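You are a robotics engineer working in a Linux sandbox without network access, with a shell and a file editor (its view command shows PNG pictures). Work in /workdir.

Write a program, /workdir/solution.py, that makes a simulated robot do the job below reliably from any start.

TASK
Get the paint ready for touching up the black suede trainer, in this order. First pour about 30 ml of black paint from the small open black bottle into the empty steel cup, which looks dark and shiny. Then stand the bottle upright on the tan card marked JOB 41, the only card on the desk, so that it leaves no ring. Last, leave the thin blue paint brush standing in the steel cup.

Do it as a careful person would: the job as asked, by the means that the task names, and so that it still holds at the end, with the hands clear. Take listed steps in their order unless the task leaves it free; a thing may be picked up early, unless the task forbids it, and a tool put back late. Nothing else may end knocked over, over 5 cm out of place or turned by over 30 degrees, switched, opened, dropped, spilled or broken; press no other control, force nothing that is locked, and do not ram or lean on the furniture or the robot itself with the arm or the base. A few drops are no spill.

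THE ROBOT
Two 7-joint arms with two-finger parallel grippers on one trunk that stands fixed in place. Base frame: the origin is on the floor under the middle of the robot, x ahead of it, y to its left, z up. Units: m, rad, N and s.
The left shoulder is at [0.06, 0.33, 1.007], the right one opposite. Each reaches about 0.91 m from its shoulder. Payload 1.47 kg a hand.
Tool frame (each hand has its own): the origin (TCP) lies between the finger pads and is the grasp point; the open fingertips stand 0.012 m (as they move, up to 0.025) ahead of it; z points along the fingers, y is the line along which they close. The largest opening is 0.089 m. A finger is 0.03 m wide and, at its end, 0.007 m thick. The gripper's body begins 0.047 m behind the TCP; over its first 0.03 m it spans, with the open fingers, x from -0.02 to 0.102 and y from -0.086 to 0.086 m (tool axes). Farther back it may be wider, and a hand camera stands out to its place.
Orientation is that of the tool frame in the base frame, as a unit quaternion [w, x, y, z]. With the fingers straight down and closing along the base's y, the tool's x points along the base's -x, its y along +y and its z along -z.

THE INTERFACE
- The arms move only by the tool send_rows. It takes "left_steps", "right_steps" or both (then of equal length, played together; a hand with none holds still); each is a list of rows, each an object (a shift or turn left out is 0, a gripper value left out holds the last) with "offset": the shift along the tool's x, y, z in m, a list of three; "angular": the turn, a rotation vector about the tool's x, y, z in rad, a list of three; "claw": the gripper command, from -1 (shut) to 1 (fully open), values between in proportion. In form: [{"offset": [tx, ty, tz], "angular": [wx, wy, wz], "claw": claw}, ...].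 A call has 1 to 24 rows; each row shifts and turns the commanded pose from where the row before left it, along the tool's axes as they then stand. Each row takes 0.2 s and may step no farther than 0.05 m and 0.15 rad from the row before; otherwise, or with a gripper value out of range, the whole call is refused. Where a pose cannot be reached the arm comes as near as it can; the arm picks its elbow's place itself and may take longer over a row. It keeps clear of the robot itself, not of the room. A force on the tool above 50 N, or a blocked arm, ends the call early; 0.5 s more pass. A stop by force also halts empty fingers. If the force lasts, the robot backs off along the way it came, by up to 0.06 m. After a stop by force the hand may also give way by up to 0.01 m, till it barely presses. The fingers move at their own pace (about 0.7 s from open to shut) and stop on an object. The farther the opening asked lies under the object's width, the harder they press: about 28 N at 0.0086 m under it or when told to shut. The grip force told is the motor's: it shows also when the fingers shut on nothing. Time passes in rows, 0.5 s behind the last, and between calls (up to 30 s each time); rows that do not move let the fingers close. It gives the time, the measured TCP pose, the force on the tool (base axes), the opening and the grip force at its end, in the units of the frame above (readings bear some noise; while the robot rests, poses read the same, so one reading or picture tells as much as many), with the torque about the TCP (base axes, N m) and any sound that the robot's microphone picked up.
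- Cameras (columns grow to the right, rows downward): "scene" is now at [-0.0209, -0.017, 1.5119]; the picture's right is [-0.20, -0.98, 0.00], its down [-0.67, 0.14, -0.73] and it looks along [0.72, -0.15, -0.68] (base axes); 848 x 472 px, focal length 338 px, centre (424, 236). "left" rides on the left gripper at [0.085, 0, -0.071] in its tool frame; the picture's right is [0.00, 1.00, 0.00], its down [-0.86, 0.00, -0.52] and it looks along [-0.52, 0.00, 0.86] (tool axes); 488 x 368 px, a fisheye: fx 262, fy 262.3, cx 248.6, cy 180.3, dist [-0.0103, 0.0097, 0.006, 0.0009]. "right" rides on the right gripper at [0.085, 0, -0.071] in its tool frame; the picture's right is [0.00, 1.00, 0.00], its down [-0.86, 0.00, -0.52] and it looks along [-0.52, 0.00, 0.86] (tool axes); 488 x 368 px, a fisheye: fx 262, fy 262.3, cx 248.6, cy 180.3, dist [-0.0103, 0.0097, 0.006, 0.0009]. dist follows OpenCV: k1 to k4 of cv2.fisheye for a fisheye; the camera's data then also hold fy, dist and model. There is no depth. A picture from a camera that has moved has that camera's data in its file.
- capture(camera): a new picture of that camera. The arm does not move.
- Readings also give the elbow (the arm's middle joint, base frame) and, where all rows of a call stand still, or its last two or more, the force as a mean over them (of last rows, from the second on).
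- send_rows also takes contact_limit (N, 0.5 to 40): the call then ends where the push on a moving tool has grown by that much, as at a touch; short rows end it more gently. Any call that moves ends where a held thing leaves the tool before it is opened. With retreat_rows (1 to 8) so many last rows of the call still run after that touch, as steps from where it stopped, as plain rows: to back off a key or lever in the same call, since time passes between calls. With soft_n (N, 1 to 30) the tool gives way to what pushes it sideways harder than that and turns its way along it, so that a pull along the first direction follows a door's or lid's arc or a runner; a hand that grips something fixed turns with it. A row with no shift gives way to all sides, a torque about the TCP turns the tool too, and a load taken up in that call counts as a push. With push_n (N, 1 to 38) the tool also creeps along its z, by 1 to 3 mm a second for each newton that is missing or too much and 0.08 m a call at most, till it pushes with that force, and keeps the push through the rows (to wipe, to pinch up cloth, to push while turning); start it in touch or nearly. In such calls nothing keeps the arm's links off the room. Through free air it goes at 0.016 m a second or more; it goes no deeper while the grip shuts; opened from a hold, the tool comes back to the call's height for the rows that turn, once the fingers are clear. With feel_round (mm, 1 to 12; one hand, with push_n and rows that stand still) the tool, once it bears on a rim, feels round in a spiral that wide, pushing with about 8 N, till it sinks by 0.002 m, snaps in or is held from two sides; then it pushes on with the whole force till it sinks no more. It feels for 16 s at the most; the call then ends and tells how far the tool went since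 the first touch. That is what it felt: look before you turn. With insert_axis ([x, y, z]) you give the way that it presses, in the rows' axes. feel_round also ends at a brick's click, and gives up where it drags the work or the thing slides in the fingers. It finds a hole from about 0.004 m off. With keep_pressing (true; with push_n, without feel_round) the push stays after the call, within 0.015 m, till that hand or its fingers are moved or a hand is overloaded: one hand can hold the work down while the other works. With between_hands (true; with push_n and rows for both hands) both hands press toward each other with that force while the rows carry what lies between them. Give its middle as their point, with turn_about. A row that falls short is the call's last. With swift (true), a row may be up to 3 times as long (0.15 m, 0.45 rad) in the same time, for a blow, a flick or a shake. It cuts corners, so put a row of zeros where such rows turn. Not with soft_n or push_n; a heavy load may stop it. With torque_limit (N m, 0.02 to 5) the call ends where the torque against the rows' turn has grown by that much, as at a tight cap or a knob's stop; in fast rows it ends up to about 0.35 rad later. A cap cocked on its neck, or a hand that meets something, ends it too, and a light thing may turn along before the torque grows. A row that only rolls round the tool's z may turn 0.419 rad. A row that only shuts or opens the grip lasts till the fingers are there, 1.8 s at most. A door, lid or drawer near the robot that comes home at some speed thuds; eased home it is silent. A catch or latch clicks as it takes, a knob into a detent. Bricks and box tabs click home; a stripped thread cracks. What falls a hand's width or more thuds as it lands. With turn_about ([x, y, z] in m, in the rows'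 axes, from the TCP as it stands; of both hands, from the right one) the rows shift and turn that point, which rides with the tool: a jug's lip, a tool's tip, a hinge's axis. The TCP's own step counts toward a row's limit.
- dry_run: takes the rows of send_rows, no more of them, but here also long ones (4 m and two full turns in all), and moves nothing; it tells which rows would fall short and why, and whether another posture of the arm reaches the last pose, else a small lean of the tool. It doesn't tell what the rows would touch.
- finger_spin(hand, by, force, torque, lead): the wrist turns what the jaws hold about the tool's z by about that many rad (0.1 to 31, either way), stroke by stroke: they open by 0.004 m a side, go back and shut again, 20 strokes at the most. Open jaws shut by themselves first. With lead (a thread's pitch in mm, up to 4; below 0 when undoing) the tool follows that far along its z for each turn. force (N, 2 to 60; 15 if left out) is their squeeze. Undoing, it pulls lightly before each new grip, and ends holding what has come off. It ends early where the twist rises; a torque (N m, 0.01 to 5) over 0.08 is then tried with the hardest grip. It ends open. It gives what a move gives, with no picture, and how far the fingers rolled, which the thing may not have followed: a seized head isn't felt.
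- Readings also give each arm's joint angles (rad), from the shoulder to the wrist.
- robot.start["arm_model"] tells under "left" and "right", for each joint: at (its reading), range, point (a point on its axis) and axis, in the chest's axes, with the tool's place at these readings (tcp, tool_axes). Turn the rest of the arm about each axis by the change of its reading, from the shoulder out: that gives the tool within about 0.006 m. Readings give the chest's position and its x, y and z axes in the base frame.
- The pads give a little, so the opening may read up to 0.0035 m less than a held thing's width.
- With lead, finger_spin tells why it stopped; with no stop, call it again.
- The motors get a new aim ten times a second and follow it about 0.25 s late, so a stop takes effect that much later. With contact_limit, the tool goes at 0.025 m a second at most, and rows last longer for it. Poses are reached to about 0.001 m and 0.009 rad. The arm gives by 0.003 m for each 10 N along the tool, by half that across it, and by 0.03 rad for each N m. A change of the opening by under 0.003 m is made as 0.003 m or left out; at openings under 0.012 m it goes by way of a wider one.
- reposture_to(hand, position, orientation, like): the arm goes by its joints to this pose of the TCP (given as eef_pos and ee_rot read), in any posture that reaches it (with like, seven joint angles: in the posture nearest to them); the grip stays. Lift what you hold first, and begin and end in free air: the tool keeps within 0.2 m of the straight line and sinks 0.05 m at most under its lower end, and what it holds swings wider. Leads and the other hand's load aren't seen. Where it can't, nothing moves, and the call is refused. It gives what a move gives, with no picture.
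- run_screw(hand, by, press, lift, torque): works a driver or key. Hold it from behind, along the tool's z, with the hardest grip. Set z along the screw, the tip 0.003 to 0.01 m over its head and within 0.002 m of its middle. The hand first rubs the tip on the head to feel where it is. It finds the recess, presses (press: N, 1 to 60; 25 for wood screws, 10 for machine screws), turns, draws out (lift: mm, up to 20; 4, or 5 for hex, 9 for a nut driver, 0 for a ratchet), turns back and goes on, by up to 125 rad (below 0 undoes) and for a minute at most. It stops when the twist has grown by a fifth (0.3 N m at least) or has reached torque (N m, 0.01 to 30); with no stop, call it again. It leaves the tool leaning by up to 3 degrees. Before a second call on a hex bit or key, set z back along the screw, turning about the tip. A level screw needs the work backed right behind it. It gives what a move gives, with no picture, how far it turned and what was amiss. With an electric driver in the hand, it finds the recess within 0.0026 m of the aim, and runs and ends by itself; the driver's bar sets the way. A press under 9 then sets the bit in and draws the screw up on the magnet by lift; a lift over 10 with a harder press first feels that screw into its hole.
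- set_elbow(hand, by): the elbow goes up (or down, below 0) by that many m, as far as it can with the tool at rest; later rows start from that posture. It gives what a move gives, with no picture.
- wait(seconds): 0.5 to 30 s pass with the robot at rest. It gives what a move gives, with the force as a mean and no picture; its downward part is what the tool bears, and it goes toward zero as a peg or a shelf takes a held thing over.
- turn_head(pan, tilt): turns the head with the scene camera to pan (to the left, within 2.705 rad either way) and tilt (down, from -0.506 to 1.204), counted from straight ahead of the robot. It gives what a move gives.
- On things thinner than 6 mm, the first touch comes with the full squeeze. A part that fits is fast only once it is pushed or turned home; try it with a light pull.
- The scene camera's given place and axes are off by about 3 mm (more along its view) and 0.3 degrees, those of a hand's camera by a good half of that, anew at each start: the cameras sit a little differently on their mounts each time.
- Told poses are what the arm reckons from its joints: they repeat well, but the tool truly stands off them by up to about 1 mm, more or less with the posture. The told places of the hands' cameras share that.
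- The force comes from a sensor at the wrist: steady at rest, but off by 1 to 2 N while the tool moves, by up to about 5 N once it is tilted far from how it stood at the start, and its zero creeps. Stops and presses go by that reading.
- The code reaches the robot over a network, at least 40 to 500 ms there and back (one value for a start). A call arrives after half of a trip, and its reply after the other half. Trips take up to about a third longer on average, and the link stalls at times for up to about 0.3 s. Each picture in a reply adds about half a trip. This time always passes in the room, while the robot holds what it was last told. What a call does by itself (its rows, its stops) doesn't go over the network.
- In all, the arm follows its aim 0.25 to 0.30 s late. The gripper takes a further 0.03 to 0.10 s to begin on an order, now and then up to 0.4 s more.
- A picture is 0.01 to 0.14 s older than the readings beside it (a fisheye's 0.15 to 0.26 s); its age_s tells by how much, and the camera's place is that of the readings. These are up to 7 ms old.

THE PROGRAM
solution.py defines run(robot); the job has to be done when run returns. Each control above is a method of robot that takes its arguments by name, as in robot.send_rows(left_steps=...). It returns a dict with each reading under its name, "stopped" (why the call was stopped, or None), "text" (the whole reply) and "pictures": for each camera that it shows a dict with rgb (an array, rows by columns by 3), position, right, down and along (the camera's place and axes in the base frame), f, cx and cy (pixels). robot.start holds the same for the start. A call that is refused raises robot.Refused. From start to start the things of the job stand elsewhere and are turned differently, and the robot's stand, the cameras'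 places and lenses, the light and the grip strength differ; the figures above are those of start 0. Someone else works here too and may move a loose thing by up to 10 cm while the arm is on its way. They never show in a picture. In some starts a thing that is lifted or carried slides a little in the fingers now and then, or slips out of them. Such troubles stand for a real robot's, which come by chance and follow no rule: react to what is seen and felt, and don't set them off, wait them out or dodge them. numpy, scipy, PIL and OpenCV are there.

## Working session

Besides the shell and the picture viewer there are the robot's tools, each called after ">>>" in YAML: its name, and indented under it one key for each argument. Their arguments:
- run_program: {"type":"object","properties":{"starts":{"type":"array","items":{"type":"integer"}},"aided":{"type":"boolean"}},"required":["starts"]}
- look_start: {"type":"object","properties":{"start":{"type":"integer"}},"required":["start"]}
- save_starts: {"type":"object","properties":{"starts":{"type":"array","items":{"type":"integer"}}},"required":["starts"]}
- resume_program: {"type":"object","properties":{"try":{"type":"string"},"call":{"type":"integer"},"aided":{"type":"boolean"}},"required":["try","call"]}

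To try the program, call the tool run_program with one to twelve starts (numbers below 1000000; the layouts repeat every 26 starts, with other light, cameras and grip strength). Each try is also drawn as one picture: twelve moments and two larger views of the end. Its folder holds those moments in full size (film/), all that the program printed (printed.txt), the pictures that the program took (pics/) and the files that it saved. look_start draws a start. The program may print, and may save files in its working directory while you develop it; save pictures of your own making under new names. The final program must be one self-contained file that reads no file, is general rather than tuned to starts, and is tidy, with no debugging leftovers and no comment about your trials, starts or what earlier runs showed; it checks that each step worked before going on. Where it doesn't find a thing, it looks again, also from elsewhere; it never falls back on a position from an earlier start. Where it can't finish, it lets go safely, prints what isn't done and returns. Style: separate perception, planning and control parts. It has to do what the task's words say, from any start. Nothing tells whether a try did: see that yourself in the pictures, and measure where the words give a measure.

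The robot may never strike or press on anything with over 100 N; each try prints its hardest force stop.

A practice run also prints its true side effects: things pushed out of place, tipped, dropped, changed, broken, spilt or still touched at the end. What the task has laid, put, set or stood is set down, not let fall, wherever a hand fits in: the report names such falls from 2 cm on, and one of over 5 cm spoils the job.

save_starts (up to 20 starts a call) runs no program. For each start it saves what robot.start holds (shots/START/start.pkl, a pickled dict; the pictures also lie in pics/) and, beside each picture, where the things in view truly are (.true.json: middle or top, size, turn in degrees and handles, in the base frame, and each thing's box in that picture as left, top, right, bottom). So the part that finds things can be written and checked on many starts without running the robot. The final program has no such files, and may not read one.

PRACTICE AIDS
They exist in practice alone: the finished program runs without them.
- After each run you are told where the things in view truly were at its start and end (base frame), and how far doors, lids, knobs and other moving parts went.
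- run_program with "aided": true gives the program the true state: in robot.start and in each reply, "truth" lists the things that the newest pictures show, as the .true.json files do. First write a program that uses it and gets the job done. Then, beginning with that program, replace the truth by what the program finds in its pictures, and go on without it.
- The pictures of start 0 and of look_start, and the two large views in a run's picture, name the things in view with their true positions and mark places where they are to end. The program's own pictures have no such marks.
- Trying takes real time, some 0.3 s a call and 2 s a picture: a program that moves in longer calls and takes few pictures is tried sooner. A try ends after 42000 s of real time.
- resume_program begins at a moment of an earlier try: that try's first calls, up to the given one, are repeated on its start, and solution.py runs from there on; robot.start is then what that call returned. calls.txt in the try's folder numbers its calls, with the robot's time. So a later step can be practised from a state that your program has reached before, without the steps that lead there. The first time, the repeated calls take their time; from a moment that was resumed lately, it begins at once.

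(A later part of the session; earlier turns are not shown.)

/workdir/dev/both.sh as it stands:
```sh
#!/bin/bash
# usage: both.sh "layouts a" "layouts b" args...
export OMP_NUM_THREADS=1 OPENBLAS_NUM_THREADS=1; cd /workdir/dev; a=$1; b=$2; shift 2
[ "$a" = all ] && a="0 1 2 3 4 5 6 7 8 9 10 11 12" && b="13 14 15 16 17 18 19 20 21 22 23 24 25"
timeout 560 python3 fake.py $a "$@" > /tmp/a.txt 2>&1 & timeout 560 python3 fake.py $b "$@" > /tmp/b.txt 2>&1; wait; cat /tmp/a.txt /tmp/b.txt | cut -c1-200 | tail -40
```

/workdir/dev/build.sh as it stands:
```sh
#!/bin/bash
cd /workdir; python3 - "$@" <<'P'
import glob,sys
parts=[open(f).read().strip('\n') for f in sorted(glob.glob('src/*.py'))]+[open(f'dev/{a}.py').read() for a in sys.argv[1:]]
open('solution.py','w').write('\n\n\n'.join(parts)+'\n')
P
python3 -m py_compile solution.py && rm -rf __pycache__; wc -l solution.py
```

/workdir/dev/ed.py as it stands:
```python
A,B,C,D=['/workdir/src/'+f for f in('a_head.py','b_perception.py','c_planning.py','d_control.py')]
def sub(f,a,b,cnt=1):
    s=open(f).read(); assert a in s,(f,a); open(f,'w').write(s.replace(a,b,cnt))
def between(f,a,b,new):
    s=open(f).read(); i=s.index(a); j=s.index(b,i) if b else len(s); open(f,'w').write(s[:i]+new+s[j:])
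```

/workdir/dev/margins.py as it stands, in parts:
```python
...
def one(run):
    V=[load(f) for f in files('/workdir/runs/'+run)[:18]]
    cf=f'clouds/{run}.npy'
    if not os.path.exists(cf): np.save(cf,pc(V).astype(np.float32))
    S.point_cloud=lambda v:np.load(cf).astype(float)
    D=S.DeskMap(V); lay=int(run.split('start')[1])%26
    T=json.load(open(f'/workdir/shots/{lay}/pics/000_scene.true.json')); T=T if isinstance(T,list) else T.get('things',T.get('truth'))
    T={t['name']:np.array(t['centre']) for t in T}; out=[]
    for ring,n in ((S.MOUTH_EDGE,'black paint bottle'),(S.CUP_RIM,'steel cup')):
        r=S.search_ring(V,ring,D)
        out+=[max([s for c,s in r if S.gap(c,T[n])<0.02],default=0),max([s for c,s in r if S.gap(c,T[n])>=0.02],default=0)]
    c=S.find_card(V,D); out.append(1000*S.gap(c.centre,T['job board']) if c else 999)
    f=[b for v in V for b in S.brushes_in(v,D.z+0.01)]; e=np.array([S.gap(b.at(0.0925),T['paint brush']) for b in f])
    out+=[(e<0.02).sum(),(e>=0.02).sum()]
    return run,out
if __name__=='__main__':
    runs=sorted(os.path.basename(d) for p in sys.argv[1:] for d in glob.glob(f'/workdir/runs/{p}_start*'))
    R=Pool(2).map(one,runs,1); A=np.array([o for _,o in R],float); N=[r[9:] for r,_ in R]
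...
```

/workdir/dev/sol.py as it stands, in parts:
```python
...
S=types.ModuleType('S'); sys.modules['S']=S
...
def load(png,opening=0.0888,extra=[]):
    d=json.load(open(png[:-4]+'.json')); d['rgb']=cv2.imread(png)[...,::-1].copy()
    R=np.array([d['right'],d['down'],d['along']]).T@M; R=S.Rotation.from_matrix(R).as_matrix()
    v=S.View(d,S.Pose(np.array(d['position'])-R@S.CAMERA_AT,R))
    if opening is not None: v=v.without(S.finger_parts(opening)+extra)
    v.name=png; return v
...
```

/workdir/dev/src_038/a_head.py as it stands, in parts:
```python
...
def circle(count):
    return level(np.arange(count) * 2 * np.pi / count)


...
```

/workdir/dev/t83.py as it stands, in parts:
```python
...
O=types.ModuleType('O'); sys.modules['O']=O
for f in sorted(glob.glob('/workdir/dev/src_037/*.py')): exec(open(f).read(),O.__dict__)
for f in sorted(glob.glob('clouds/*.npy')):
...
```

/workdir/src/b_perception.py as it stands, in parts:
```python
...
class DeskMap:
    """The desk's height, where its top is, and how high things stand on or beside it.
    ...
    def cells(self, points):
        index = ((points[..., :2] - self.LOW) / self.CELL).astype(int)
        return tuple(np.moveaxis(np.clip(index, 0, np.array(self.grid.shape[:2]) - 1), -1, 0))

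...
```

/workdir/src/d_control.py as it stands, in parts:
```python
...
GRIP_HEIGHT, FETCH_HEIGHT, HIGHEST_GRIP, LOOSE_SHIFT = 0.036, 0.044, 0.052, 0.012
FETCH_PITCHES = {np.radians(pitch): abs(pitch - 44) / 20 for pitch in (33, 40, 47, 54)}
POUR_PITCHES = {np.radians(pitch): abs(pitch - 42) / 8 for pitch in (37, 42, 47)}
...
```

>>> run_program:
  starts: [327,332,313,319,325,61]
  aided: true

```text
start 327: the program ran to its end; ended at 437 s after 228 calls; force stops 0; side effects: none; picture: runs/039_start327/film.png
truly, at the start (base frame, m): black paint bottle middle [0.618, 0.344, 0.737], turned -117.0 degrees; steel cup middle [0.665, -0.359, 0.746], turned 99.0 degrees; job board middle [0.878, -0.137, 0.701], turned -100.0 degrees; paint brush middle [0.558, 0.067, 0.712], turned 131.0 degrees; black paint cap middle [0.49, 0.165, 0.709], turned 15.0 degrees; motorbike key middle [0.51, 0.193, 0.705], turned 170.0 degrees; sauce cap middle [0.697, 0.336, 0.902], turned -78.0 degrees; key remote middle [0.526, 0.238, 0.707], turned 46.0 degrees; padlock key middle [0.582, 0.149, 0.713], turned to -0.0 degrees (shut 0.0, open 90.0); brass key middle [0.565, 0.209, 0.706], turned to -0.0 degrees (shut -100.0, open 100.0); stud box lid middle [0.595, 0.26, 0.728], turned 1.0 degrees; phone middle [0.554, 0.085, 0.704], turned 1.0 degrees; key bunch middle [0.569, 0.225, 0.703], turned 0.0 degrees; drawer key middle [0.568, 0.222, 0.701], turned to 0.0 degrees (shut -100.0, open 100.0); padlock middle [0.632, 0.147, 0.711], turned -3.0 degrees; empty sachet middle [0.615, 0.086, 0.701], its own corners [[0.6, 0.063, 0.7], [0.63, 0.064, 0.7], [0.629, 0.109, 0.7], [0.599, 0.108, 0.7]], 100% lying open
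truly, at the end (base frame, m): black paint bottle middle [0.88, -0.133, 0.739], turned 39.0 degrees; steel cup middle [0.665, -0.359, 0.746], turned 99.0 degrees; job board middle [0.878, -0.137, 0.701], turned -100.0 degrees; paint brush middle [0.68, -0.368, 0.789], turned 152.0 degrees; sauce cap middle [0.697, 0.336, 0.902], turned -78.0 degrees; sauce bottle middle [0.697, 0.336, 0.804], turned -78.0 degrees
truly, parts that move: padlock key turns from 0 (shut) to 90 (open) degrees: -0 at the start, -0 to -0 on the way, -0 at the end; brass key turns from -100 (shut) to 100 (open) degrees: -0 at the start, -0 to -0 on the way, -0 at the end; drawer key turns from -100 (shut) to 100 (open) degrees: 0 at the start, 0 to 0 on the way, 0 at the end; padlock shackle turns from 0 (shut) to -180 (open) degrees: -183.6 at the start, -183.6 to -183.6 on the way, -183.6 at the end; lock button slides from 0 (shut) to 1 (open) mm: -0 at the start, -0 to -0 on the way, -0 at the end; ticket button slides from 0 (shut) to 2 (open) mm: -0 at the start, -0 to -0 on the way, -0 at the end; unlock button slides from 0 (shut) to 1 (open) mm: -0 at the start, -0 to -0 on the way, -0 at the end; find button slides from 0 (shut) to 1 (open) mm: -0 at the start, -0 to -0 on the way, -0 at the end
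after lift left shift mm 14.5
after lift left shift mm 0.6
after lift right shift mm 0.5
gauge 0.0 t 242
dip 76.6 True
gauge 22.1 t 287
dip 80.4 True
gauge 28.1 t 332
About 28 ml are in the cup.
Done.

start 332: the program ran to its end; ended at 381 s after 216 calls; force stops 0; side effects: none; picture: runs/039_start332/film.png
truly, at the start (base frame, m): black paint bottle middle [0.513, 0.316, 0.737], turned 88.0 degrees; steel cup middle [0.527, -0.364, 0.746], turned 140.0 degrees; job board middle [0.883, -0.111, 0.701], turned 98.0 degrees; paint brush middle [0.558, 0.067, 0.712], turned 131.0 degrees; suede trainer middle [0.569, -0.125, 0.756], turned 125.0 degrees; black paint cap middle [0.49, 0.165, 0.709], turned 15.0 degrees; motorbike key middle [0.51, 0.193, 0.705], turned 170.0 degrees; phone middle [0.554, 0.085, 0.704], turned 1.0 degrees; padlock key middle [0.582, 0.149, 0.713], turned to -0.0 degrees (shut 0.0, open 90.0); sauce cap middle [0.697, 0.336, 0.902], turned -78.0 degrees; key remote middle [0.526, 0.238, 0.707], turned 46.0 degrees; brass key middle [0.565, 0.209, 0.706], turned to -0.0 degrees (shut -100.0, open 100.0)
truly, at the end (base frame, m): black paint bottle middle [0.865, -0.11, 0.739], turned 150.0 degrees; steel cup middle [0.527, -0.364, 0.746], turned 140.0 degrees; job board middle [0.883, -0.111, 0.701], turned 97.0 degrees; paint brush middle [0.544, -0.37, 0.789], turned 157.0 degrees; sauce cap middle [0.697, 0.336, 0.902], turned -78.0 degrees; sauce bottle middle [0.697, 0.336, 0.804], turned -78.0 degrees
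truly, parts that move: padlock key turns from 0 (shut) to 90 (open) degrees: -0 at the start, -0 to -0 on the way, -0 at the end; brass key turns from -100 (shut) to 100 (open) degrees: -0 at the start, -0 to -0 on the way, -0 at the end; drawer key turns from -100 (shut) to 100 (open) degrees: 0 at the start, 0 to 0 on the way, 0 at the end; padlock shackle turns from 0 (shut) to -180 (open) degrees: -183.6 at the start, -183.6 to -183.6 on the way, -183.6 at the end; ticket button slides from 0 (shut) to 2 (open) mm: -0 at the start, -0 to -0 on the way, -0 at the end; lock button slides from 0 (shut) to 1 (open) mm: -0 at the start, -0 to -0 on the way, -0 at the end; unlock button slides from 0 (shut) to 1 (open) mm: -0 at the start, -0 to -0 on the way, -0 at the end; find button slides from 0 (shut) to 1 (open) mm: -0 at the start, -0 to -0 on the way, -0 at the end
after lift left shift mm 0.5
after lift left shift mm 0.6
after lift right shift mm 0.2
gauge 0.0 t 205
dip 76.6 True
gauge 24.7 t 247
dip 77.6 True
gauge 28.1 t 288
About 28 ml are in the cup.
Done.

start 313: the program ran to its end; ended at 414 s after 224 calls; force stops 0; side effects: none; picture: runs/039_start313/film.png
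truly, at the start (base frame, m): black paint bottle middle [0.8, 0.37, 0.737], turned -45.0 degrees; steel cup middle [0.388, -0.273, 0.746], turned 48.0 degrees; job board middle [0.689, -0.104, 0.701], turned 117.0 degrees; paint brush middle [0.689, 0.183, 0.712], turned 86.0 degrees; suede trainer middle [0.562, 0.04, 0.756], turned 80.0 degrees; ticket button middle [0.779, -0.004, 0.801], slid to -0.0 (shut 0.0, open 0.002)
truly, at the end (base frame, m): black paint bottle middle [0.69, -0.101, 0.739], turned -110.0 degrees; steel cup middle [0.388, -0.274, 0.746], turned 48.0 degrees; job board middle [0.689, -0.104, 0.701], turned 117.0 degrees; paint brush middle [0.405, -0.281, 0.788], turned 161.0 degrees
truly, parts that move: ticket button slides from 0 (shut) to 2 (open) mm: -0 at the start, -0 to -0 on the way, -0 at the end; padlock key turns from 0 (shut) to 90 (open) degrees: -0 at the start, -0 to -0 on the way, -0 at the end; brass key turns from -100 (shut) to 100 (open) degrees: -0 at the start, -0 to -0 on the way, -0 at the end; drawer key turns from -100 (shut) to 100 (open) degrees: 0 at the start, 0 to 0 on the way, 0 at the end; lock button slides from 0 (shut) to 1 (open) mm: -0 at the start, -0 to -0 on the way, -0 at the end; unlock button slides from 0 (shut) to 1 (open) mm: -0 at the start, -0 to -0 on the way, -0 at the end; find button slides from 0 (shut) to 1 (open) mm: -0 at the start, -0 to -0 on the way, -0 at the end; key ring turns from -20 (shut) to 150 (open) degrees: -1.2 at the start, -1.2 to -1.2 on the way, -1.2 at the end
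after lift left shift mm 0.5
after lift left shift mm 0.0
after lift right shift mm 1.3
gauge 0.0 t 220
dip 76.6 True
gauge 18.7 t 265
dip 83.3 True
gauge 28.1 t 309
About 28 ml are in the cup.
Done.

start 319: the program ran to its end; ended at 507 s after 251 calls; force stops 0; side effects: none; picture: runs/039_start319/film.png
truly, at the start (base frame, m): black paint bottle middle [0.53, 0.377, 0.737], turned 164.0 degrees; steel cup middle [0.509, -0.343, 0.746], turned -54.0 degrees; job board middle [0.848, -0.091, 0.701], turned 139.0 degrees; paint brush middle [0.558, 0.117, 0.712], turned 131.0 degrees; black paint cap middle [0.49, 0.215, 0.709], turned 15.0 degrees
truly, at the end (base frame, m): black paint bottle middle [0.841, -0.097, 0.739], turned 167.0 degrees; steel cup middle [0.509, -0.343, 0.746], turned -54.0 degrees; job board middle [0.848, -0.091, 0.701], turned 139.0 degrees; paint brush middle [0.527, -0.348, 0.788], turned 171.0 degrees; sauce cap middle [0.697, 0.386, 0.902], turned -78.0 degrees; sauce bottle middle [0.697, 0.386, 0.804], turned -78.0 degrees; flask cap middle [0.802, 0.381, 0.881], turned -78.0 degrees; stud box lid middle [0.595, 0.31, 0.728], turned 1.0 degrees
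truly, parts that move: brass key turns from -100 (shut) to 100 (open) degrees: -0 at the start, -0 to -0 on the way, -0 at the end; drawer key turns from -100 (shut) to 100 (open) degrees: 0 at the start, 0 to 0 on the way, 0 at the end; padlock key turns from 0 (shut) to 90 (open) degrees: -0 at the start, -0 to -0 on the way, -0 at the end; padlock shackle turns from 0 (shut) to -180 (open) degrees: -183.6 at the start, -183.6 to -183.6 on the way, -183.6 at the end; ticket button slides from 0 (shut) to 2 (open) mm: -0 at the start, -0 to -0 on the way, -0 at the end; lock button slides from 0 (shut) to 1 (open) mm: -0 at the start, -0 to -0 on the way, -0 at the end; unlock button slides from 0 (shut) to 1 (open) mm: -0 at the start, -0 to -0 on the way, -0 at the end; find button slides from 0 (shut) to 1 (open) mm: -0 at the start, -0 to -0 on the way, -0 at the end
after lift left shift mm 0.6
after lift left shift mm 0.5
after lift right shift mm 0.0
gauge 0.0 t 301
dip 76.6 True
gauge 21.7 t 351
dip 81.8 True
gauge 30.4 t 398
About 30 ml are in the cup.
Done.

start 325: the program ran to its end; ended at 495 s after 296 calls; force stops 0; side effects: black paint tipped; spilled 40 ml or g; something was spilt; picture: runs/039_start325/film.png
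truly, at the start (base frame, m): black paint bottle middle [0.871, 0.441, 0.737], turned -45.0 degrees; steel cup middle [0.455, -0.21, 0.746], turned -31.0 degrees; job board middle [0.851, -0.249, 0.701], turned 170.0 degrees; paint brush middle [0.76, 0.253, 0.712], turned 86.0 degrees
truly, at the end (base frame, m): black paint bottle middle [0.925, 0.463, 0.724], turned -63.0 degrees; steel cup middle [0.455, -0.21, 0.746], turned -31.0 degrees; job board middle [0.851, -0.249, 0.701], turned 170.0 degrees; paint brush middle [0.76, 0.253, 0.712], turned 86.0 degrees
truly, parts that move: padlock key turns from 0 (shut) to 90 (open) degrees: -0 at the start, -0 to -0 on the way, -0 at the end; ticket button slides from 0 (shut) to 2 (open) mm: -0 at the start, -0 to -0 on the way, -0 at the end; brass key turns from -100 (shut) to 100 (open) degrees: -0 at the start, -0 to -0 on the way, -0 at the end; drawer key turns from -100 (shut) to 100 (open) degrees: 0 at the start, 0 to 0 on the way, 0 at the end; lock button slides from 0 (shut) to 1 (open) mm: -0 at the start, -0 to -0 on the way, -0 at the end; unlock button slides from 0 (shut) to 1 (open) mm: -0 at the start, -0 to -0 on the way, -0 at the end; find button slides from 0 (shut) to 1 (open) mm: -0 at the start, -0 to -0 on the way, -0 at the end; key ring turns from -20 (shut) to 150 (open) degrees: -1.2 at the start, -1.2 to -1.2 on the way, -1.2 at the end
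Trouble: the left hand lost what it held.
after lift left shift mm 0.5
Trouble: the left hand lost what it held.
Trouble: the bottle could not be gripped.
Trouble: the bottle could not be gripped.
Not done: pour the paint into the cup; stand the bottle on the card; stand the brush in the cup.

start 61: the program ran to its end; ended at 388 s after 223 calls; force stops 0; side effects: none; picture: runs/039_start61/film.png
truly, at the start (base frame, m): black paint bottle middle [0.547, 0.395, 0.737], turned 173.0 degrees; steel cup middle [0.729, -0.302, 0.746], turned 79.0 degrees; job board middle [0.774, -0.16, 0.701], turned 86.0 degrees; paint brush middle [0.558, 0.117, 0.712], turned 131.0 degrees; black paint cap middle [0.49, 0.215, 0.709], turned 15.0 degrees; phone middle [0.554, 0.135, 0.704], turned 1.0 degrees; motorbike key middle [0.51, 0.243, 0.705], turned 170.0 degrees; sauce cap middle [0.697, 0.386, 0.902], turned -78.0 degrees; padlock key middle [0.582, 0.199, 0.713], turned to -0.0 degrees (shut 0.0, open 90.0); key remote middle [0.526, 0.288, 0.707], turned 46.0 degrees; brass key middle [0.565, 0.259, 0.706], turned to -0.0 degrees (shut -100.0, open 100.0); stud box lid middle [0.595, 0.31, 0.728], turned 1.0 degrees; padlock middle [0.632, 0.197, 0.711], turned -3.0 degrees; drawer key middle [0.568, 0.272, 0.701], turned to 0.0 degrees (shut -100.0, open 100.0); empty sachet middle [0.615, 0.136, 0.701], its own corners [[0.6, 0.113, 0.7], [0.63, 0.114, 0.7], [0.629, 0.159, 0.7], [0.599, 0.158, 0.7]], 100% lying open; ticket button middle [0.754, 0.048, 0.801], slid to -0.0 (shut 0.0, open 0.002)
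truly, at the end (base frame, m): black paint bottle middle [0.779, -0.164, 0.739], turned 86.0 degrees; steel cup middle [0.729, -0.302, 0.746], turned 79.0 degrees; job board middle [0.774, -0.16, 0.701], turned 86.0 degrees; paint brush middle [0.748, -0.308, 0.795], turned 168.0 degrees; sauce cap middle [0.697, 0.386, 0.902], turned -78.0 degrees; sauce bottle middle [0.697, 0.386, 0.804], turned -78.0 degrees; flask cap middle [0.802, 0.381, 0.881], turned -78.0 degrees; stud box lid middle [0.595, 0.31, 0.728], turned 1.0 degrees
truly, parts that move: padlock key turns from 0 (shut) to 90 (open) degrees: -0 at the start, -0 to -0 on the way, -0 at the end; brass key turns from -100 (shut) to 100 (open) degrees: -0 at the start, -0 to -0 on the way, -0 at the end; drawer key turns from -100 (shut) to 100 (open) degrees: 0 at the start, 0 to 0 on the way, 0 at the end; ticket button slides from 0 (shut) to 2 (open) mm: -0 at the start, -0 to -0 on the way, -0 at the end; padlock shackle turns from 0 (shut) to -180 (open) degrees: -183.6 at the start, -183.6 to -183.6 on the way, -183.6 at the end; lock button slides from 0 (shut) to 1 (open) mm: -0 at the start, -0 to -0 on the way, -0 at the end; find button slides from 0 (shut) to 1 (open) mm: -0 at the start, -0 to -0 on the way, -0 at the end; unlock button slides from 0 (shut) to 1 (open) mm: -0 at the start, -0 to -0 on the way, -0 at the end
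after lift left shift mm 0.4
after lift left shift mm 0.2
after lift right shift mm 0.1
gauge 0.0 t 207
dip 76.6 True
gauge 24.3 t 248
dip 79.4 True
gauge 31.9 t 288
About 32 ml are in the cup.
Done.
```

```bash
cd /workdir; f=runs/039_start325/log.txt; grep -v survey $f | grep -n -B16 -A3 "left the tool" | grep -v "ranked" | cut -c1-215 | head -75
```

```text
23-   find_card Card(centre=array([ 0.852 , -0.246 ,  0.7014]), heading=np.float64(1.361356816555577))
24-   find_brush Brush(butt=array([0.7581, 0.1597, 0.7094]), way=array([0.0657, 0.9978, 0.    ]))
25-73.7 l send_rows p[0.4509 0.5613 1.0596] w0.0700 F[-0.38, -0.19, -0.49] q[-2.32  1.25  2.12  2.32 -1.05  1.11  0.15] 
27-78.0 l send_rows p[0.8763 0.4435 0.9787] w0.0700 F[-0.5, -0.3, -0.3] q[-0.69  1.2   1.26  1.01 -1.45  0.84  0.53] 
28-80.7 l send_rows p[0.8756 0.4456 0.829 ] w0.0700 F[-0.2, 0.1, -0.5] q[-0.68  1.38  1.09  1.04 -1.61  0.62  0.68] 
29-  VIEW 21 left pick_bottle  black paint bottle[0.871, 0.441, 0.737]t0 steel cup[0.455, -0.21, 0.746]t0 paint brush[0.76, 0.253, 0.712]t22
30-   find_ring [0.8718 0.4419 0.6994]
31-82.6 l send_rows p[0.8721 0.4424 0.8197] w0.0700 F[-0.4, -0.1, -0.3] q[-0.7   1.4   1.11  1.07 -1.68  0.61  0.72] 
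32-86.0 l send_rows p[0.872  0.4413 0.7542] w0.0700 F[-0.4, -0.2, -0.3] q[-0.64  1.5   1.03  0.98 -1.72  0.52  0.75] 
33-  VIEW 22 left reach_around_bottle  black paint bottle[0.871, 0.441, 0.737]t0 steel cup[0.455, -0.21, 0.746]t0 paint brush[0.76, 0.253, 0.712]t22
34-   refit_bottle (array([ 14.5,   0.2, -16.2]), 'tilt', 0.0, array([0.8716, 0.4411, 0.739 ]))
35-87.7 l send_rows p[0.8713 0.4414 0.7467] w0.0700 F[-0.4, -0.1, -0.4] q[-0.64  1.51  1.03  0.96 -1.71  0.52  0.74] 
36-89.5 l send_rows p[0.8712 0.4415 0.7465] w0.0473 F[-0.38, -0.13, -0.23] q[-0.64  1.51  1.03  0.96 -1.72  0.52  0.74] 
37-  VIEW 23 left grip_bottle  black paint bottle[0.871, 0.442, 0.737]t0 steel cup[0.455, -0.21, 0.746]t0 paint brush[0.76, 0.253, 0.712]t22
38-   refit_bottle (array([ 20.1,  -0.6, -21.6]), 'tilt', 0.0, array([0.8712, 0.442 , 0.739 ]))
39:92.0 l send_rows p[0.8711 0.441  0.8091] w0.0000 F[-0.4, -0.1, -0.7] q[-0.69  1.4   1.09  1.06 -1.67  0.6   0.73] stopped in row 9 (left hand): the held thing left the tool; the commanded pose is now the measured
40-   TEXT time_s: 92.0
41-left_eef_pos: [0.8711, 0.441, 0.8091]
42-left_ee_rot: [-0.026, 0.929, 0.065, 0.365]
--
111-204.3 l send_rows p[0.8796 0.437  0.8297] w0.0696 F[0.0, 0.0, -0.5] q[-0.73  1.45  1.11  1.01 -0.84  0.43 -0.47] 
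112-207.0 l send_rows p[0.8796 0.4366 0.9809] w0.0696 F[-0.3, 0.0, -0.3] q[-0.74  1.23  1.2   0.98 -0.78  0.64 -0.41] 
114-209.0 l set_elbow p[0.8795 0.437  0.981 ] w0.0696 F[-0.3, 0.2, -0.3] q[-0.77  1.37  1.45  0.96 -1.09  0.75 -0.32] 
115-211.3 l send_rows p[0.8793 0.4377 0.9797] w0.0696 F[-0.4, 0.7, 0.2] q[-0.66  1.16  1.16  1.   -1.35  0.78  0.51] 
116-214.0 l send_rows p[0.8795 0.437  0.8303] w0.0696 F[-0.3, -0.3, 0.0] q[-0.64  1.35  1.02  1.03 -1.53  0.58  0.68] 
117-  VIEW 46 left pick_bottle  black paint bottle[0.879, 0.437, 0.737]t0 steel cup[0.455, -0.21, 0.746]t0 paint brush[0.76, 0.253, 0.712]t22
118-   find_ring [0.8804 0.4378 0.7003]
119-215.9 l send_rows p[0.8805 0.4379 0.8206] w0.0696 F[-0.5, -0.2, 0.0] q[-0.63  1.37  1.01  1.01 -1.53  0.56  0.66] 
120-219.3 l send_rows p[0.8804 0.4388 0.7562] w0.0696 F[-0.1, -0.5, -0.3] q[-0.57  1.48  0.93  0.91 -1.56  0.48  0.69] 
121-  VIEW 47 left reach_around_bottle  black paint bottle[0.879, 0.437, 0.737]t0 steel cup[0.455, -0.21, 0.746]t0 paint brush[0.76, 0.253, 0.712]t22
122-   refit_bottle (array([ 13.7,   0.7, -15.4]), 'tilt', 0.0, array([0.88  , 0.4381, 0.7398]))
123-221.0 l send_rows p[0.8806 0.4374 0.7468] w0.0696 F[-0.3, -0.2, -0.1] q[-0.56  1.5   0.92  0.89 -1.57  0.46  0.68] 
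124-222.6 l send_rows p[0.8801 0.4375 0.7471] w0.0473 F[-0.16, -0.11, -0.03] q[-0.56  1.49  0.92  0.89 -1.57  0.46  0.69] 
125-  VIEW 48 left grip_bottle  black paint bottle[0.879, 0.438, 0.737]t0 steel cup[0.455, -0.21, 0.746]t0 paint brush[0.76, 0.253, 0.712]t22
126-   refit_bottle (array([ 20. ,  -0.9, -21.9]), 'tilt', 0.0, array([0.8797, 0.4381, 0.7398]))
127:225.1 l send_rows p[0.8795 0.4376 0.8156] w0.0000 F[-0.3, -0.3, -0.7] q[-0.63  1.36  0.99  1.01 -1.54  0.55  0.67] stopped in row 9 (left hand): the held thing left the tool; the commanded pose is now the measur
128-   TEXT time_s: 225.1
129-left_eef_pos: [0.8795, 0.4376, 0.8156]
130-left_ee_rot: [-0.025, 0.929, 0.057, 0.366]
```

```bash
cd /workdir/dev; cat > /tmp/low.py <<'P'
import sys; sys.path.insert(0,'/workdir/dev')
from sol import *
import os
runs=sorted(os.path.basename(d) for p in('036','037','038') for d in glob.glob(f'/workdir/runs/{p}_start*'))[:32]
tiles=[]
for run in runs:
    cl=np.load(f'clouds/{run}.npy').astype(float); S.point_cloud=lambda v:cl
    D=S.DeskMap([]); lay=int(run.split('start')[1])%26
    T=json.load(open(f'/workdir/shots/{lay}/pics/000_scene.true.json')); T=T if isinstance(T,list) else T.get('things',T.get('truth'))
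    b=np.array(next(t for t in T if t['name']=='black paint bottle')['centre'])
    i,j=D.cells(b); h=D.height[i-16:i+17,j-16:j+17]; s=D.seen[i-16:i+17,j-16:j+17]
    pal=np.array([[40,40,40],[0,110,0],[0,220,220],[0,120,255],[0,0,255],[255,0,255],[255,255,255]],np.uint8)
    im=pal[np.clip(np.rint(h/0.005),0,6).astype(int)]; im[~s&(h==0)]=(110,40,0)
    im=cv2.resize(im[::-1,::-1],None,fx=5,fy=5,interpolation=cv2.INTER_NEAREST).copy()
    cv2.circle(im,(82,82),24,(0,0,0),1); cv2.circle(im,(82,82),48,(200,200,200),1); cv2.putText(im,run[9:],(2,12),0,0.4,(255,255,0))
    tiles.append(np.pad(im,((1,1),(1,1),(0,0))))
cv2.imwrite('o.png',np.vstack([np.hstack(tiles[k:k+8]) for k in range(0,32,8)]))
print('ok')
P
timeout 500 python3 /tmp/low.py
```

```text
ok
```

View /workdir/dev/o.png

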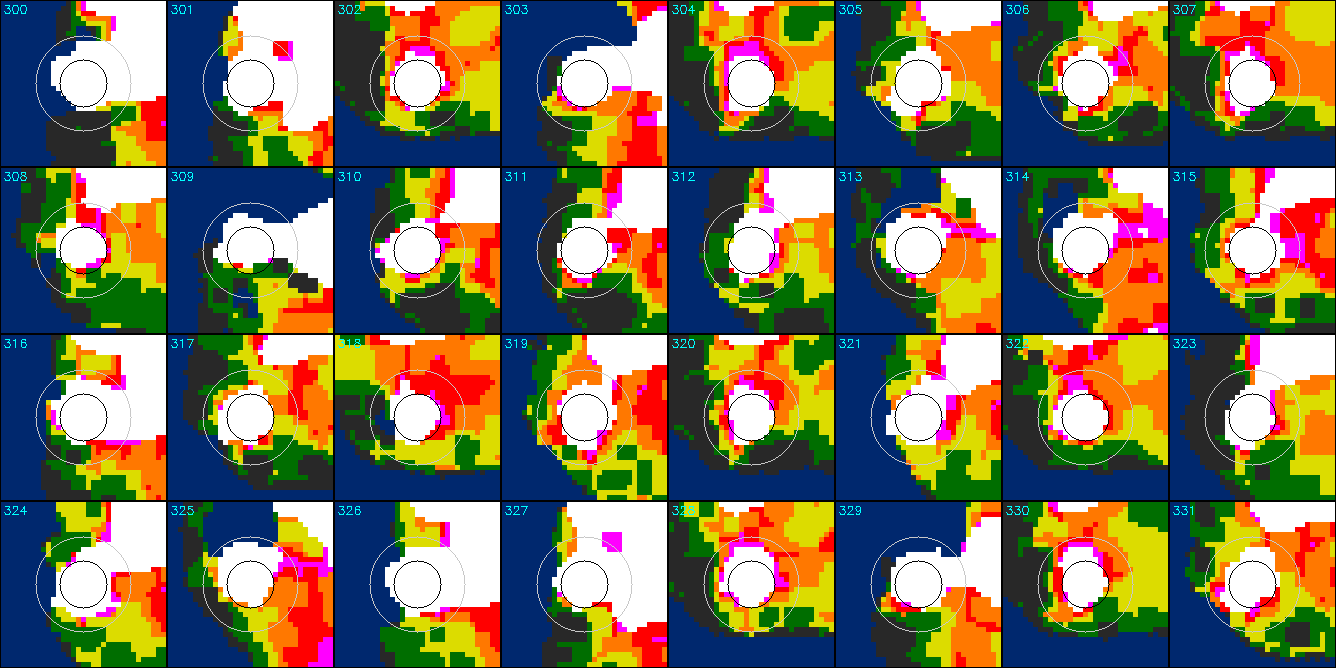

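```bash
cd /workdir; sed -n '140,262p' src/c_planning.py
```

```text
        for name, (foot, radius, height) in self.standing.items():
            if name not in ignoring:
                aside = gap(points, foot) - radius
                nearest = np.minimum(nearest, np.hypot(np.maximum(aside, 0), np.maximum(above - height, 0)))
        return nearest


@dataclass
class Option:
    """One way to do a step: the tool's waypoints and what speaks against it; once rated, the posture to begin in."""
    poses: list
    cost: float = 0.0
    detail: object = None
    score: float = -np.inf
    joints: np.ndarray = None


def fill_in(paths):
    """Places and axes along paths with equally many waypoints, indexed by step and path."""
    p = np.array([[pose.p for pose in path] for path in paths]).swapaxes(0, 1)
    R = np.array([[pose.R for pose in path] for path in paths]).swapaxes(0, 1)
    places, axes = [p[0]], [R[0]]
    for k in range(len(p) - 1):
        shift, twist = p[k + 1] - p[k], Rotation.from_matrix(R[k].swapaxes(1, 2) @ R[k + 1]).as_rotvec()
        steps = int(max(np.linalg.norm(shift, axis=1).max() / 0.02, np.linalg.norm(twist, axis=1).max() / 0.1)) + 1
        for share in np.arange(1, steps + 1) / steps:
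            places.append(p[k] + share * shift)
            axes.append(R[k] @ turn(share * twist))
    return np.array(places), np.array(axes)


def follow(chain, room, places, axes, q):
    """Follow paths with the arm. Gives for each the worst miss, and the least of three margins:
    to a joint's end, to a flip of the shoulder or the wrist, and between the forearm and the room."""
    margins = []
    for p, R in zip(places, axes):
        q, miss, points = chain.approach(p, R, q, 4)
        forearm = points[:, 3, None] + np.linspace(0, 1, 6)[:, None] * (points[:, 4] - points[:, 3])[:, None]
        margins.append([-miss, np.minimum(q - chain.low, chain.high - q).min(1), q[:, chain.FLIPPING].min(1),
                        room.distance(forearm, ()).min(1) - 0.06])
    hit, free, bent, clear = np.min(margins[1:], 0)
    return -hit, free, bent, clear


def ranked(options, chain, room, spheres, ignoring=(), start=None, joints=None):
    """The options that the arm can follow without touching anything, the best first.

    The tool comes from the pose start, if given; without joints the arm begins in an easy posture."""
    places, axes = fill_in([[start] + option.poses if start else option.poses for option in options])
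    radii = spheres[:, 3]
    hand_clear = np.inf
    for p, R in zip(places[1:], axes[1:]):
        centres = p[:, None] + spheres[:, :3] @ R.swapaxes(1, 2)
        over_desk = (centres[..., 2] - radii)[:, radii > 0.01].min(1) - room.desk.z - 0.008
        hand_clear = np.minimum(hand_clear, np.minimum((room.distance(centres, ignoring) - radii).min(1), over_desk))
    turns = Rotation.from_matrix((axes[:-1].swapaxes(2, 3) @ axes[1:]).reshape(-1, 3, 3)).magnitude()
    costs = 0.2 * turns.reshape(-1, len(options)).sum(0) + [option.cost for option in options]
    rated = []
    for swing, swing_cost in SWING_COSTS.items():
        if joints is None:
            first = chain.easy_posture(places[0], axes[0], swing)
        else:
            first = np.tile(chain.swung(joints, swing), (len(options), 1))
        miss, free, bent, clear = follow(chain, room, places, axes, first)
        clear = np.minimum(clear, hand_clear)
        scores = 3 * np.minimum(clear / 0.025, 1) + 2 * np.minimum(free / 0.5, 1) + 2 * np.clip(bent / 0.4 - 1, -2, 0)
        rated += [replace(options[k], score=scores[k] - costs[k] - swing_cost, joints=first[k])
                  for k in np.flatnonzero((miss < 0.002) & (free > 0.08) & (clear > -0.003))]
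    return sorted(rated, key=lambda option: -option.score)


def fan(chain, point, widest, step=15):
    """Headings about the line from the shoulder to a point, each with the cost of its slant."""
    return [(chain.facing(point) + np.radians(off), 0.4 * (off / 60) ** 2) for off in range(-widest, widest + 1, step)]


def survey_poses(side, sweep):
    """A zigzag of camera places over one half of the space in front; later sweeps lie elsewhere."""
    poses = []
    for step in range(9):
        R = aimed(0.0, np.radians(58 - step - 4 * sweep))
        outward = 0.24 + 0.11 * (step % 2) + (0, 0.1, -0.06)[sweep]
        poses.append(Pose.holding(CAMERA_AT, [0.36 + 0.05 * step, side * outward + 0.04, 1.18 + 0.01 * sweep], R))
    return poses


def rest_pose(side):
    return Pose(np.array([0.45, 0.56 * side, 1.06]), aimed(0.0, np.radians(55)))


def rest_options(chain, tool, desk):
    """Up from where the tool is, then out to the side."""
    back = -level(chain.facing(tool.p))
    return [Option([tool.raised_to(desk.z + height).shifted(by * back), rest_pose(np.sign(chain.shoulder[1]))], 5 * by)
            for height, by in product((0.18, 0.24, 0.3), (0.0, 0.05, 0.12))]


def look_options(chain, point, desk, bottle=None, brush=None):
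    """Poses from which the hand's camera looks down on a point, past the bottle or brush that it holds."""
    options = []
    shorts = (0.12, 0.17, 0.22, 0.07) if bottle or brush else (0.05, 0.12, 0.0, 0.19)
    height = desk.z + CARRY_HEIGHT + (0.04 if brush else 0.0)
    for (heading, cost), (rank, short) in product(fan(chain, point, 100, 20), enumerate(shorts)):
        for R in [bottle_at(bottle, point, heading).R] if bottle else [aimed(heading, pitch) for pitch in (0.9, 0.6)]:
            pose = Pose(at_height(point - short * level(heading), height), R)
            poses = [pose] if bottle else [pose.raised_to(desk.z + TRANSIT_HEIGHT), pose]
            options.append(Option(poses, cost + 0.5 * rank))
    return options


# ---- The bottle ----

def in_hand(pitch, height):
    """The pose of the bottle's foot in the tool's axes, for a grip at this pitch and height."""
    R = aimed(0.0, pitch).T
    return Pose(-height * R @ UP, R)


def bottle_at(held, foot, heading):
    """The tool's pose that stands the held bottle upright there, the fingers along heading."""
    return Pose.holding(held.p, foot, frame(UP, level(heading)) @ frame(held.R[:, 2], UP).T)
```

```bash
cd /workdir/dev; python3 - <<'P'
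from ed import *
sub(D,'FETCH_PITCHES = {np.radians(pitch): abs(pitch - 44) / 20 for pitch in (33, 40, 47, 54)}','FETCH_PITCHES = {np.radians(pitch): (54 - pitch) / 20 for pitch in (33, 40, 47, 54)}')
P
grep -n "def main\|def go\|^def \|RANKS" fake.py | head -30; cd ..; dev/build.sh; dev/both.sh all all | cut -c1-170
```

```text
10:def truth(n):
16:def swivel(ch,q):
20:def jac(ch,q,rw=0.3):
22:def dls(ch,q,T,n=3):
120:RB=[None]; RANKS=[]
121:def _look(h):
138:def plan(self,hand,options,*a,**k):
141:    except S.NoWay: RANKS.append((who,-9)); raise
142:    RANKS.append((who,o.score))
146:def go(n,**k):
147:    r=RB[0]=Robot(n,**k); RANKS.clear(); t=time.time(); out=io.StringIO()
153:    worst=min(RANKS,key=lambda x:x[1]); txt+=f" worst {worst[0][:10]} {worst[1]:.1f}"
1774 solution.py
 0 Done.     ml 31 t 350 cpu 12 el14 l: q2  0.57 q6  0.36 lim 0.23 sw  0.58..1.81 r: q2  0.49 q6  0.29 lim 0.32 sw  0.25..1.75 worst pick_brush 2.0
 1 Done.     ml 32 t 353 cpu 13 el14 l: q2  0.60 q6  0.27 lim 0.23 sw  0.60..2.02 r: q2  0.51 q6  0.54 lim 0.32 sw  0.51..1.75 worst rest -9.0
 2 Done.     ml 32 t 348 cpu 12 el13 l: q2  0.60 q6  0.31 lim 0.22 sw  0.65..2.11 r: q2  0.39 q6  0.41 lim 0.32 sw  0.38..1.75 worst pick_brush 2.1
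 3 Done.     ml 33 t 344 cpu 13 el12 l: q2  0.48 q6  0.31 lim 0.23 sw  0.49..1.83 r: q2  0.60 q6  0.40 lim 0.32 sw  0.36..1.75 worst pick_brush 1.7
 4 Done.     ml 31 t 352 cpu 13 el14 l: q2  0.60 q6  0.49 lim 0.23 sw  0.69..1.78 r: q2  0.43 q6  0.29 lim 0.32 sw  0.36..1.87 worst pick_brush 1.3
 5 Done.     ml 31 t 335 cpu 13 el 8 l: q2  0.48 q6  0.30 lim 0.23 sw  0.49..1.83 r: q2  0.76 q6  0.34 lim 0.32 sw  0.80..1.75 worst pick_brush 2.6
 6 Done.     ml 32 t 348 cpu 13 el12 l: q2  0.59 q6  0.35 lim 0.23 sw  0.61..1.81 r: q2  0.23 q6  0.25 lim 0.26 sw  0.24..1.75 worst pick_brush 2.6
 7 Done.     ml 31 t 346 cpu 14 el13 l: q2  0.60 q6  0.42 lim 0.23 sw  0.69..2.04 r: q2  0.35 q6  0.35 lim 0.32 sw  0.35..1.75 worst pick_brush 2.6
 8 Done.     ml 32 t 348 cpu 15 el12 l: q2  0.39 q6  0.21 lim 0.23 sw  0.39..1.82 r: q2  0.46 q6  0.41 lim 0.32 sw  0.37..1.75 worst pick_brush 2.0
 9 Done.     ml 31 t 345 cpu 15 el13 l: q2  0.55 q6  0.34 lim 0.23 sw  0.56..1.81 r: q2  0.55 q6  0.33 lim 0.32 sw  0.25..1.75 worst pick_brush 1.9
10 Done.     ml 31 t 356 cpu 14 el16 l: q2  0.60 q6  0.52 lim 0.23 sw  0.69..1.76 r: q2  0.53 q6  0.33 lim 0.32 sw  0.40..1.75 worst pick_brush 2.0
11 Done.     ml 33 t 335 cpu 14 el 8 l: q2  0.60 q6  0.40 lim 0.23 sw  0.69..1.71 r: q2  0.50 q6  0.30 lim 0.32 sw  0.50..1.75 worst pick_brush 2.6
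12 Done.     ml 32 t 354 cpu 14 el14 l: q2  0.60 q6  0.41 lim 0.23 sw  0.69..1.80 r: q2  0.46 q6  0.38 lim 0.32 sw  0.34..1.82 worst pick_brush 0.7
13 Done.     ml 31 t 349 cpu 12 el13 l: q2  0.43 q6  0.42 lim 0.10 sw  0.47..2.25 r: q2  0.41 q6  0.41 lim 0.32 sw  0.39..1.75 worst pick_brush 1.2
14 Done.     ml 31 t 348 cpu 12 el14 l: q2  0.60 q6  0.43 lim 0.23 sw  0.69..1.83 r: q2  0.66 q6  0.48 lim 0.29 sw  0.64..1.75 worst pick_brush 2.6
15 Done.     ml 31 t 348 cpu 12 el13 l: q2  0.60 q6  0.51 lim 0.23 sw  0.68..1.68 r: q2  0.35 q6  0.24 lim 0.32 sw  0.35..1.75 worst pick_brush 1.3
16 Done.     ml 32 t 349 cpu 13 el12 l: q2  0.60 q6  0.52 lim 0.23 sw  0.69..1.75 r: q2  0.54 q6  0.29 lim 0.32 sw  0.36..1.75 worst pick_brush 2.0
17 Done.     ml 31 t 346 cpu 13 el13 l: q2  0.37 q6  0.38 lim 0.23 sw  0.40..1.98 r: q2  0.44 q6  0.43 lim 0.31 sw  0.38..1.75 worst pick_brush 2.2
18 Done.     ml 32 t 349 cpu 13 el14 l: q2  0.38 q6  0.21 lim 0.23 sw  0.39..1.84 r: q2  0.46 q6  0.37 lim 0.32 sw  0.35..1.82 worst pick_brush 1.6
19 Done.     ml 32 t 342 cpu 12 el12 l: q2  0.59 q6  0.36 lim 0.23 sw  0.63..1.78 r: q2  0.37 q6  0.41 lim 0.32 sw  0.34..1.75 worst pick_brush 2.6
20 Done.     ml 32 t 342 cpu 13 el11 l: q2  0.47 q6  0.29 lim 0.23 sw  0.48..1.83 r: q2  0.36 q6  0.52 lim 0.20 sw  0.36..1.75 worst stand_on_c 1.8
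21 Done.     ml 31 t 348 cpu 14 el13 l: q2  0.38 q6  0.21 lim 0.23 sw  0.39..1.82 r: q2  0.48 q6  0.40 lim 0.32 sw  0.35..1.82 worst pick_brush 1.6
22 Done.     ml 32 t 354 cpu 14 el15 l: q2  0.47 q6  0.33 lim 0.23 sw  0.47..1.84 r: q2  0.61 q6  0.41 lim 0.32 sw  0.38..1.77 worst pick_brush 1.5
23 Done.     ml 31 t 354 cpu 14 el16 l: q2  0.52 q6  0.35 lim 0.23 sw  0.44..2.00 r: q2  0.43 q6  0.49 lim 0.22 sw  0.41..1.75 worst pick_bottl 1.6
24 Done.     ml 32 t 354 cpu 14 el14 l: q2  0.60 q6  0.37 lim 0.23 sw  0.62..1.78 r: q2  0.39 q6  0.40 lim 0.25 sw  0.34..1.93 worst pick_brush 0.7
25 Done.     ml 33 t 352 cpu 14 el12 l: q2  0.60 q6  0.37 lim 0.23 sw  0.64..1.68 r: q2  0.33 q6  0.33 lim 0.18 sw  0.27..1.75 worst pick_brush 2.0
```

```bash
cd /workdir; cp -r src dev/src_040; grep -c "development only" solution.py; awk 'length>120' solution.py
```

```text
0
```

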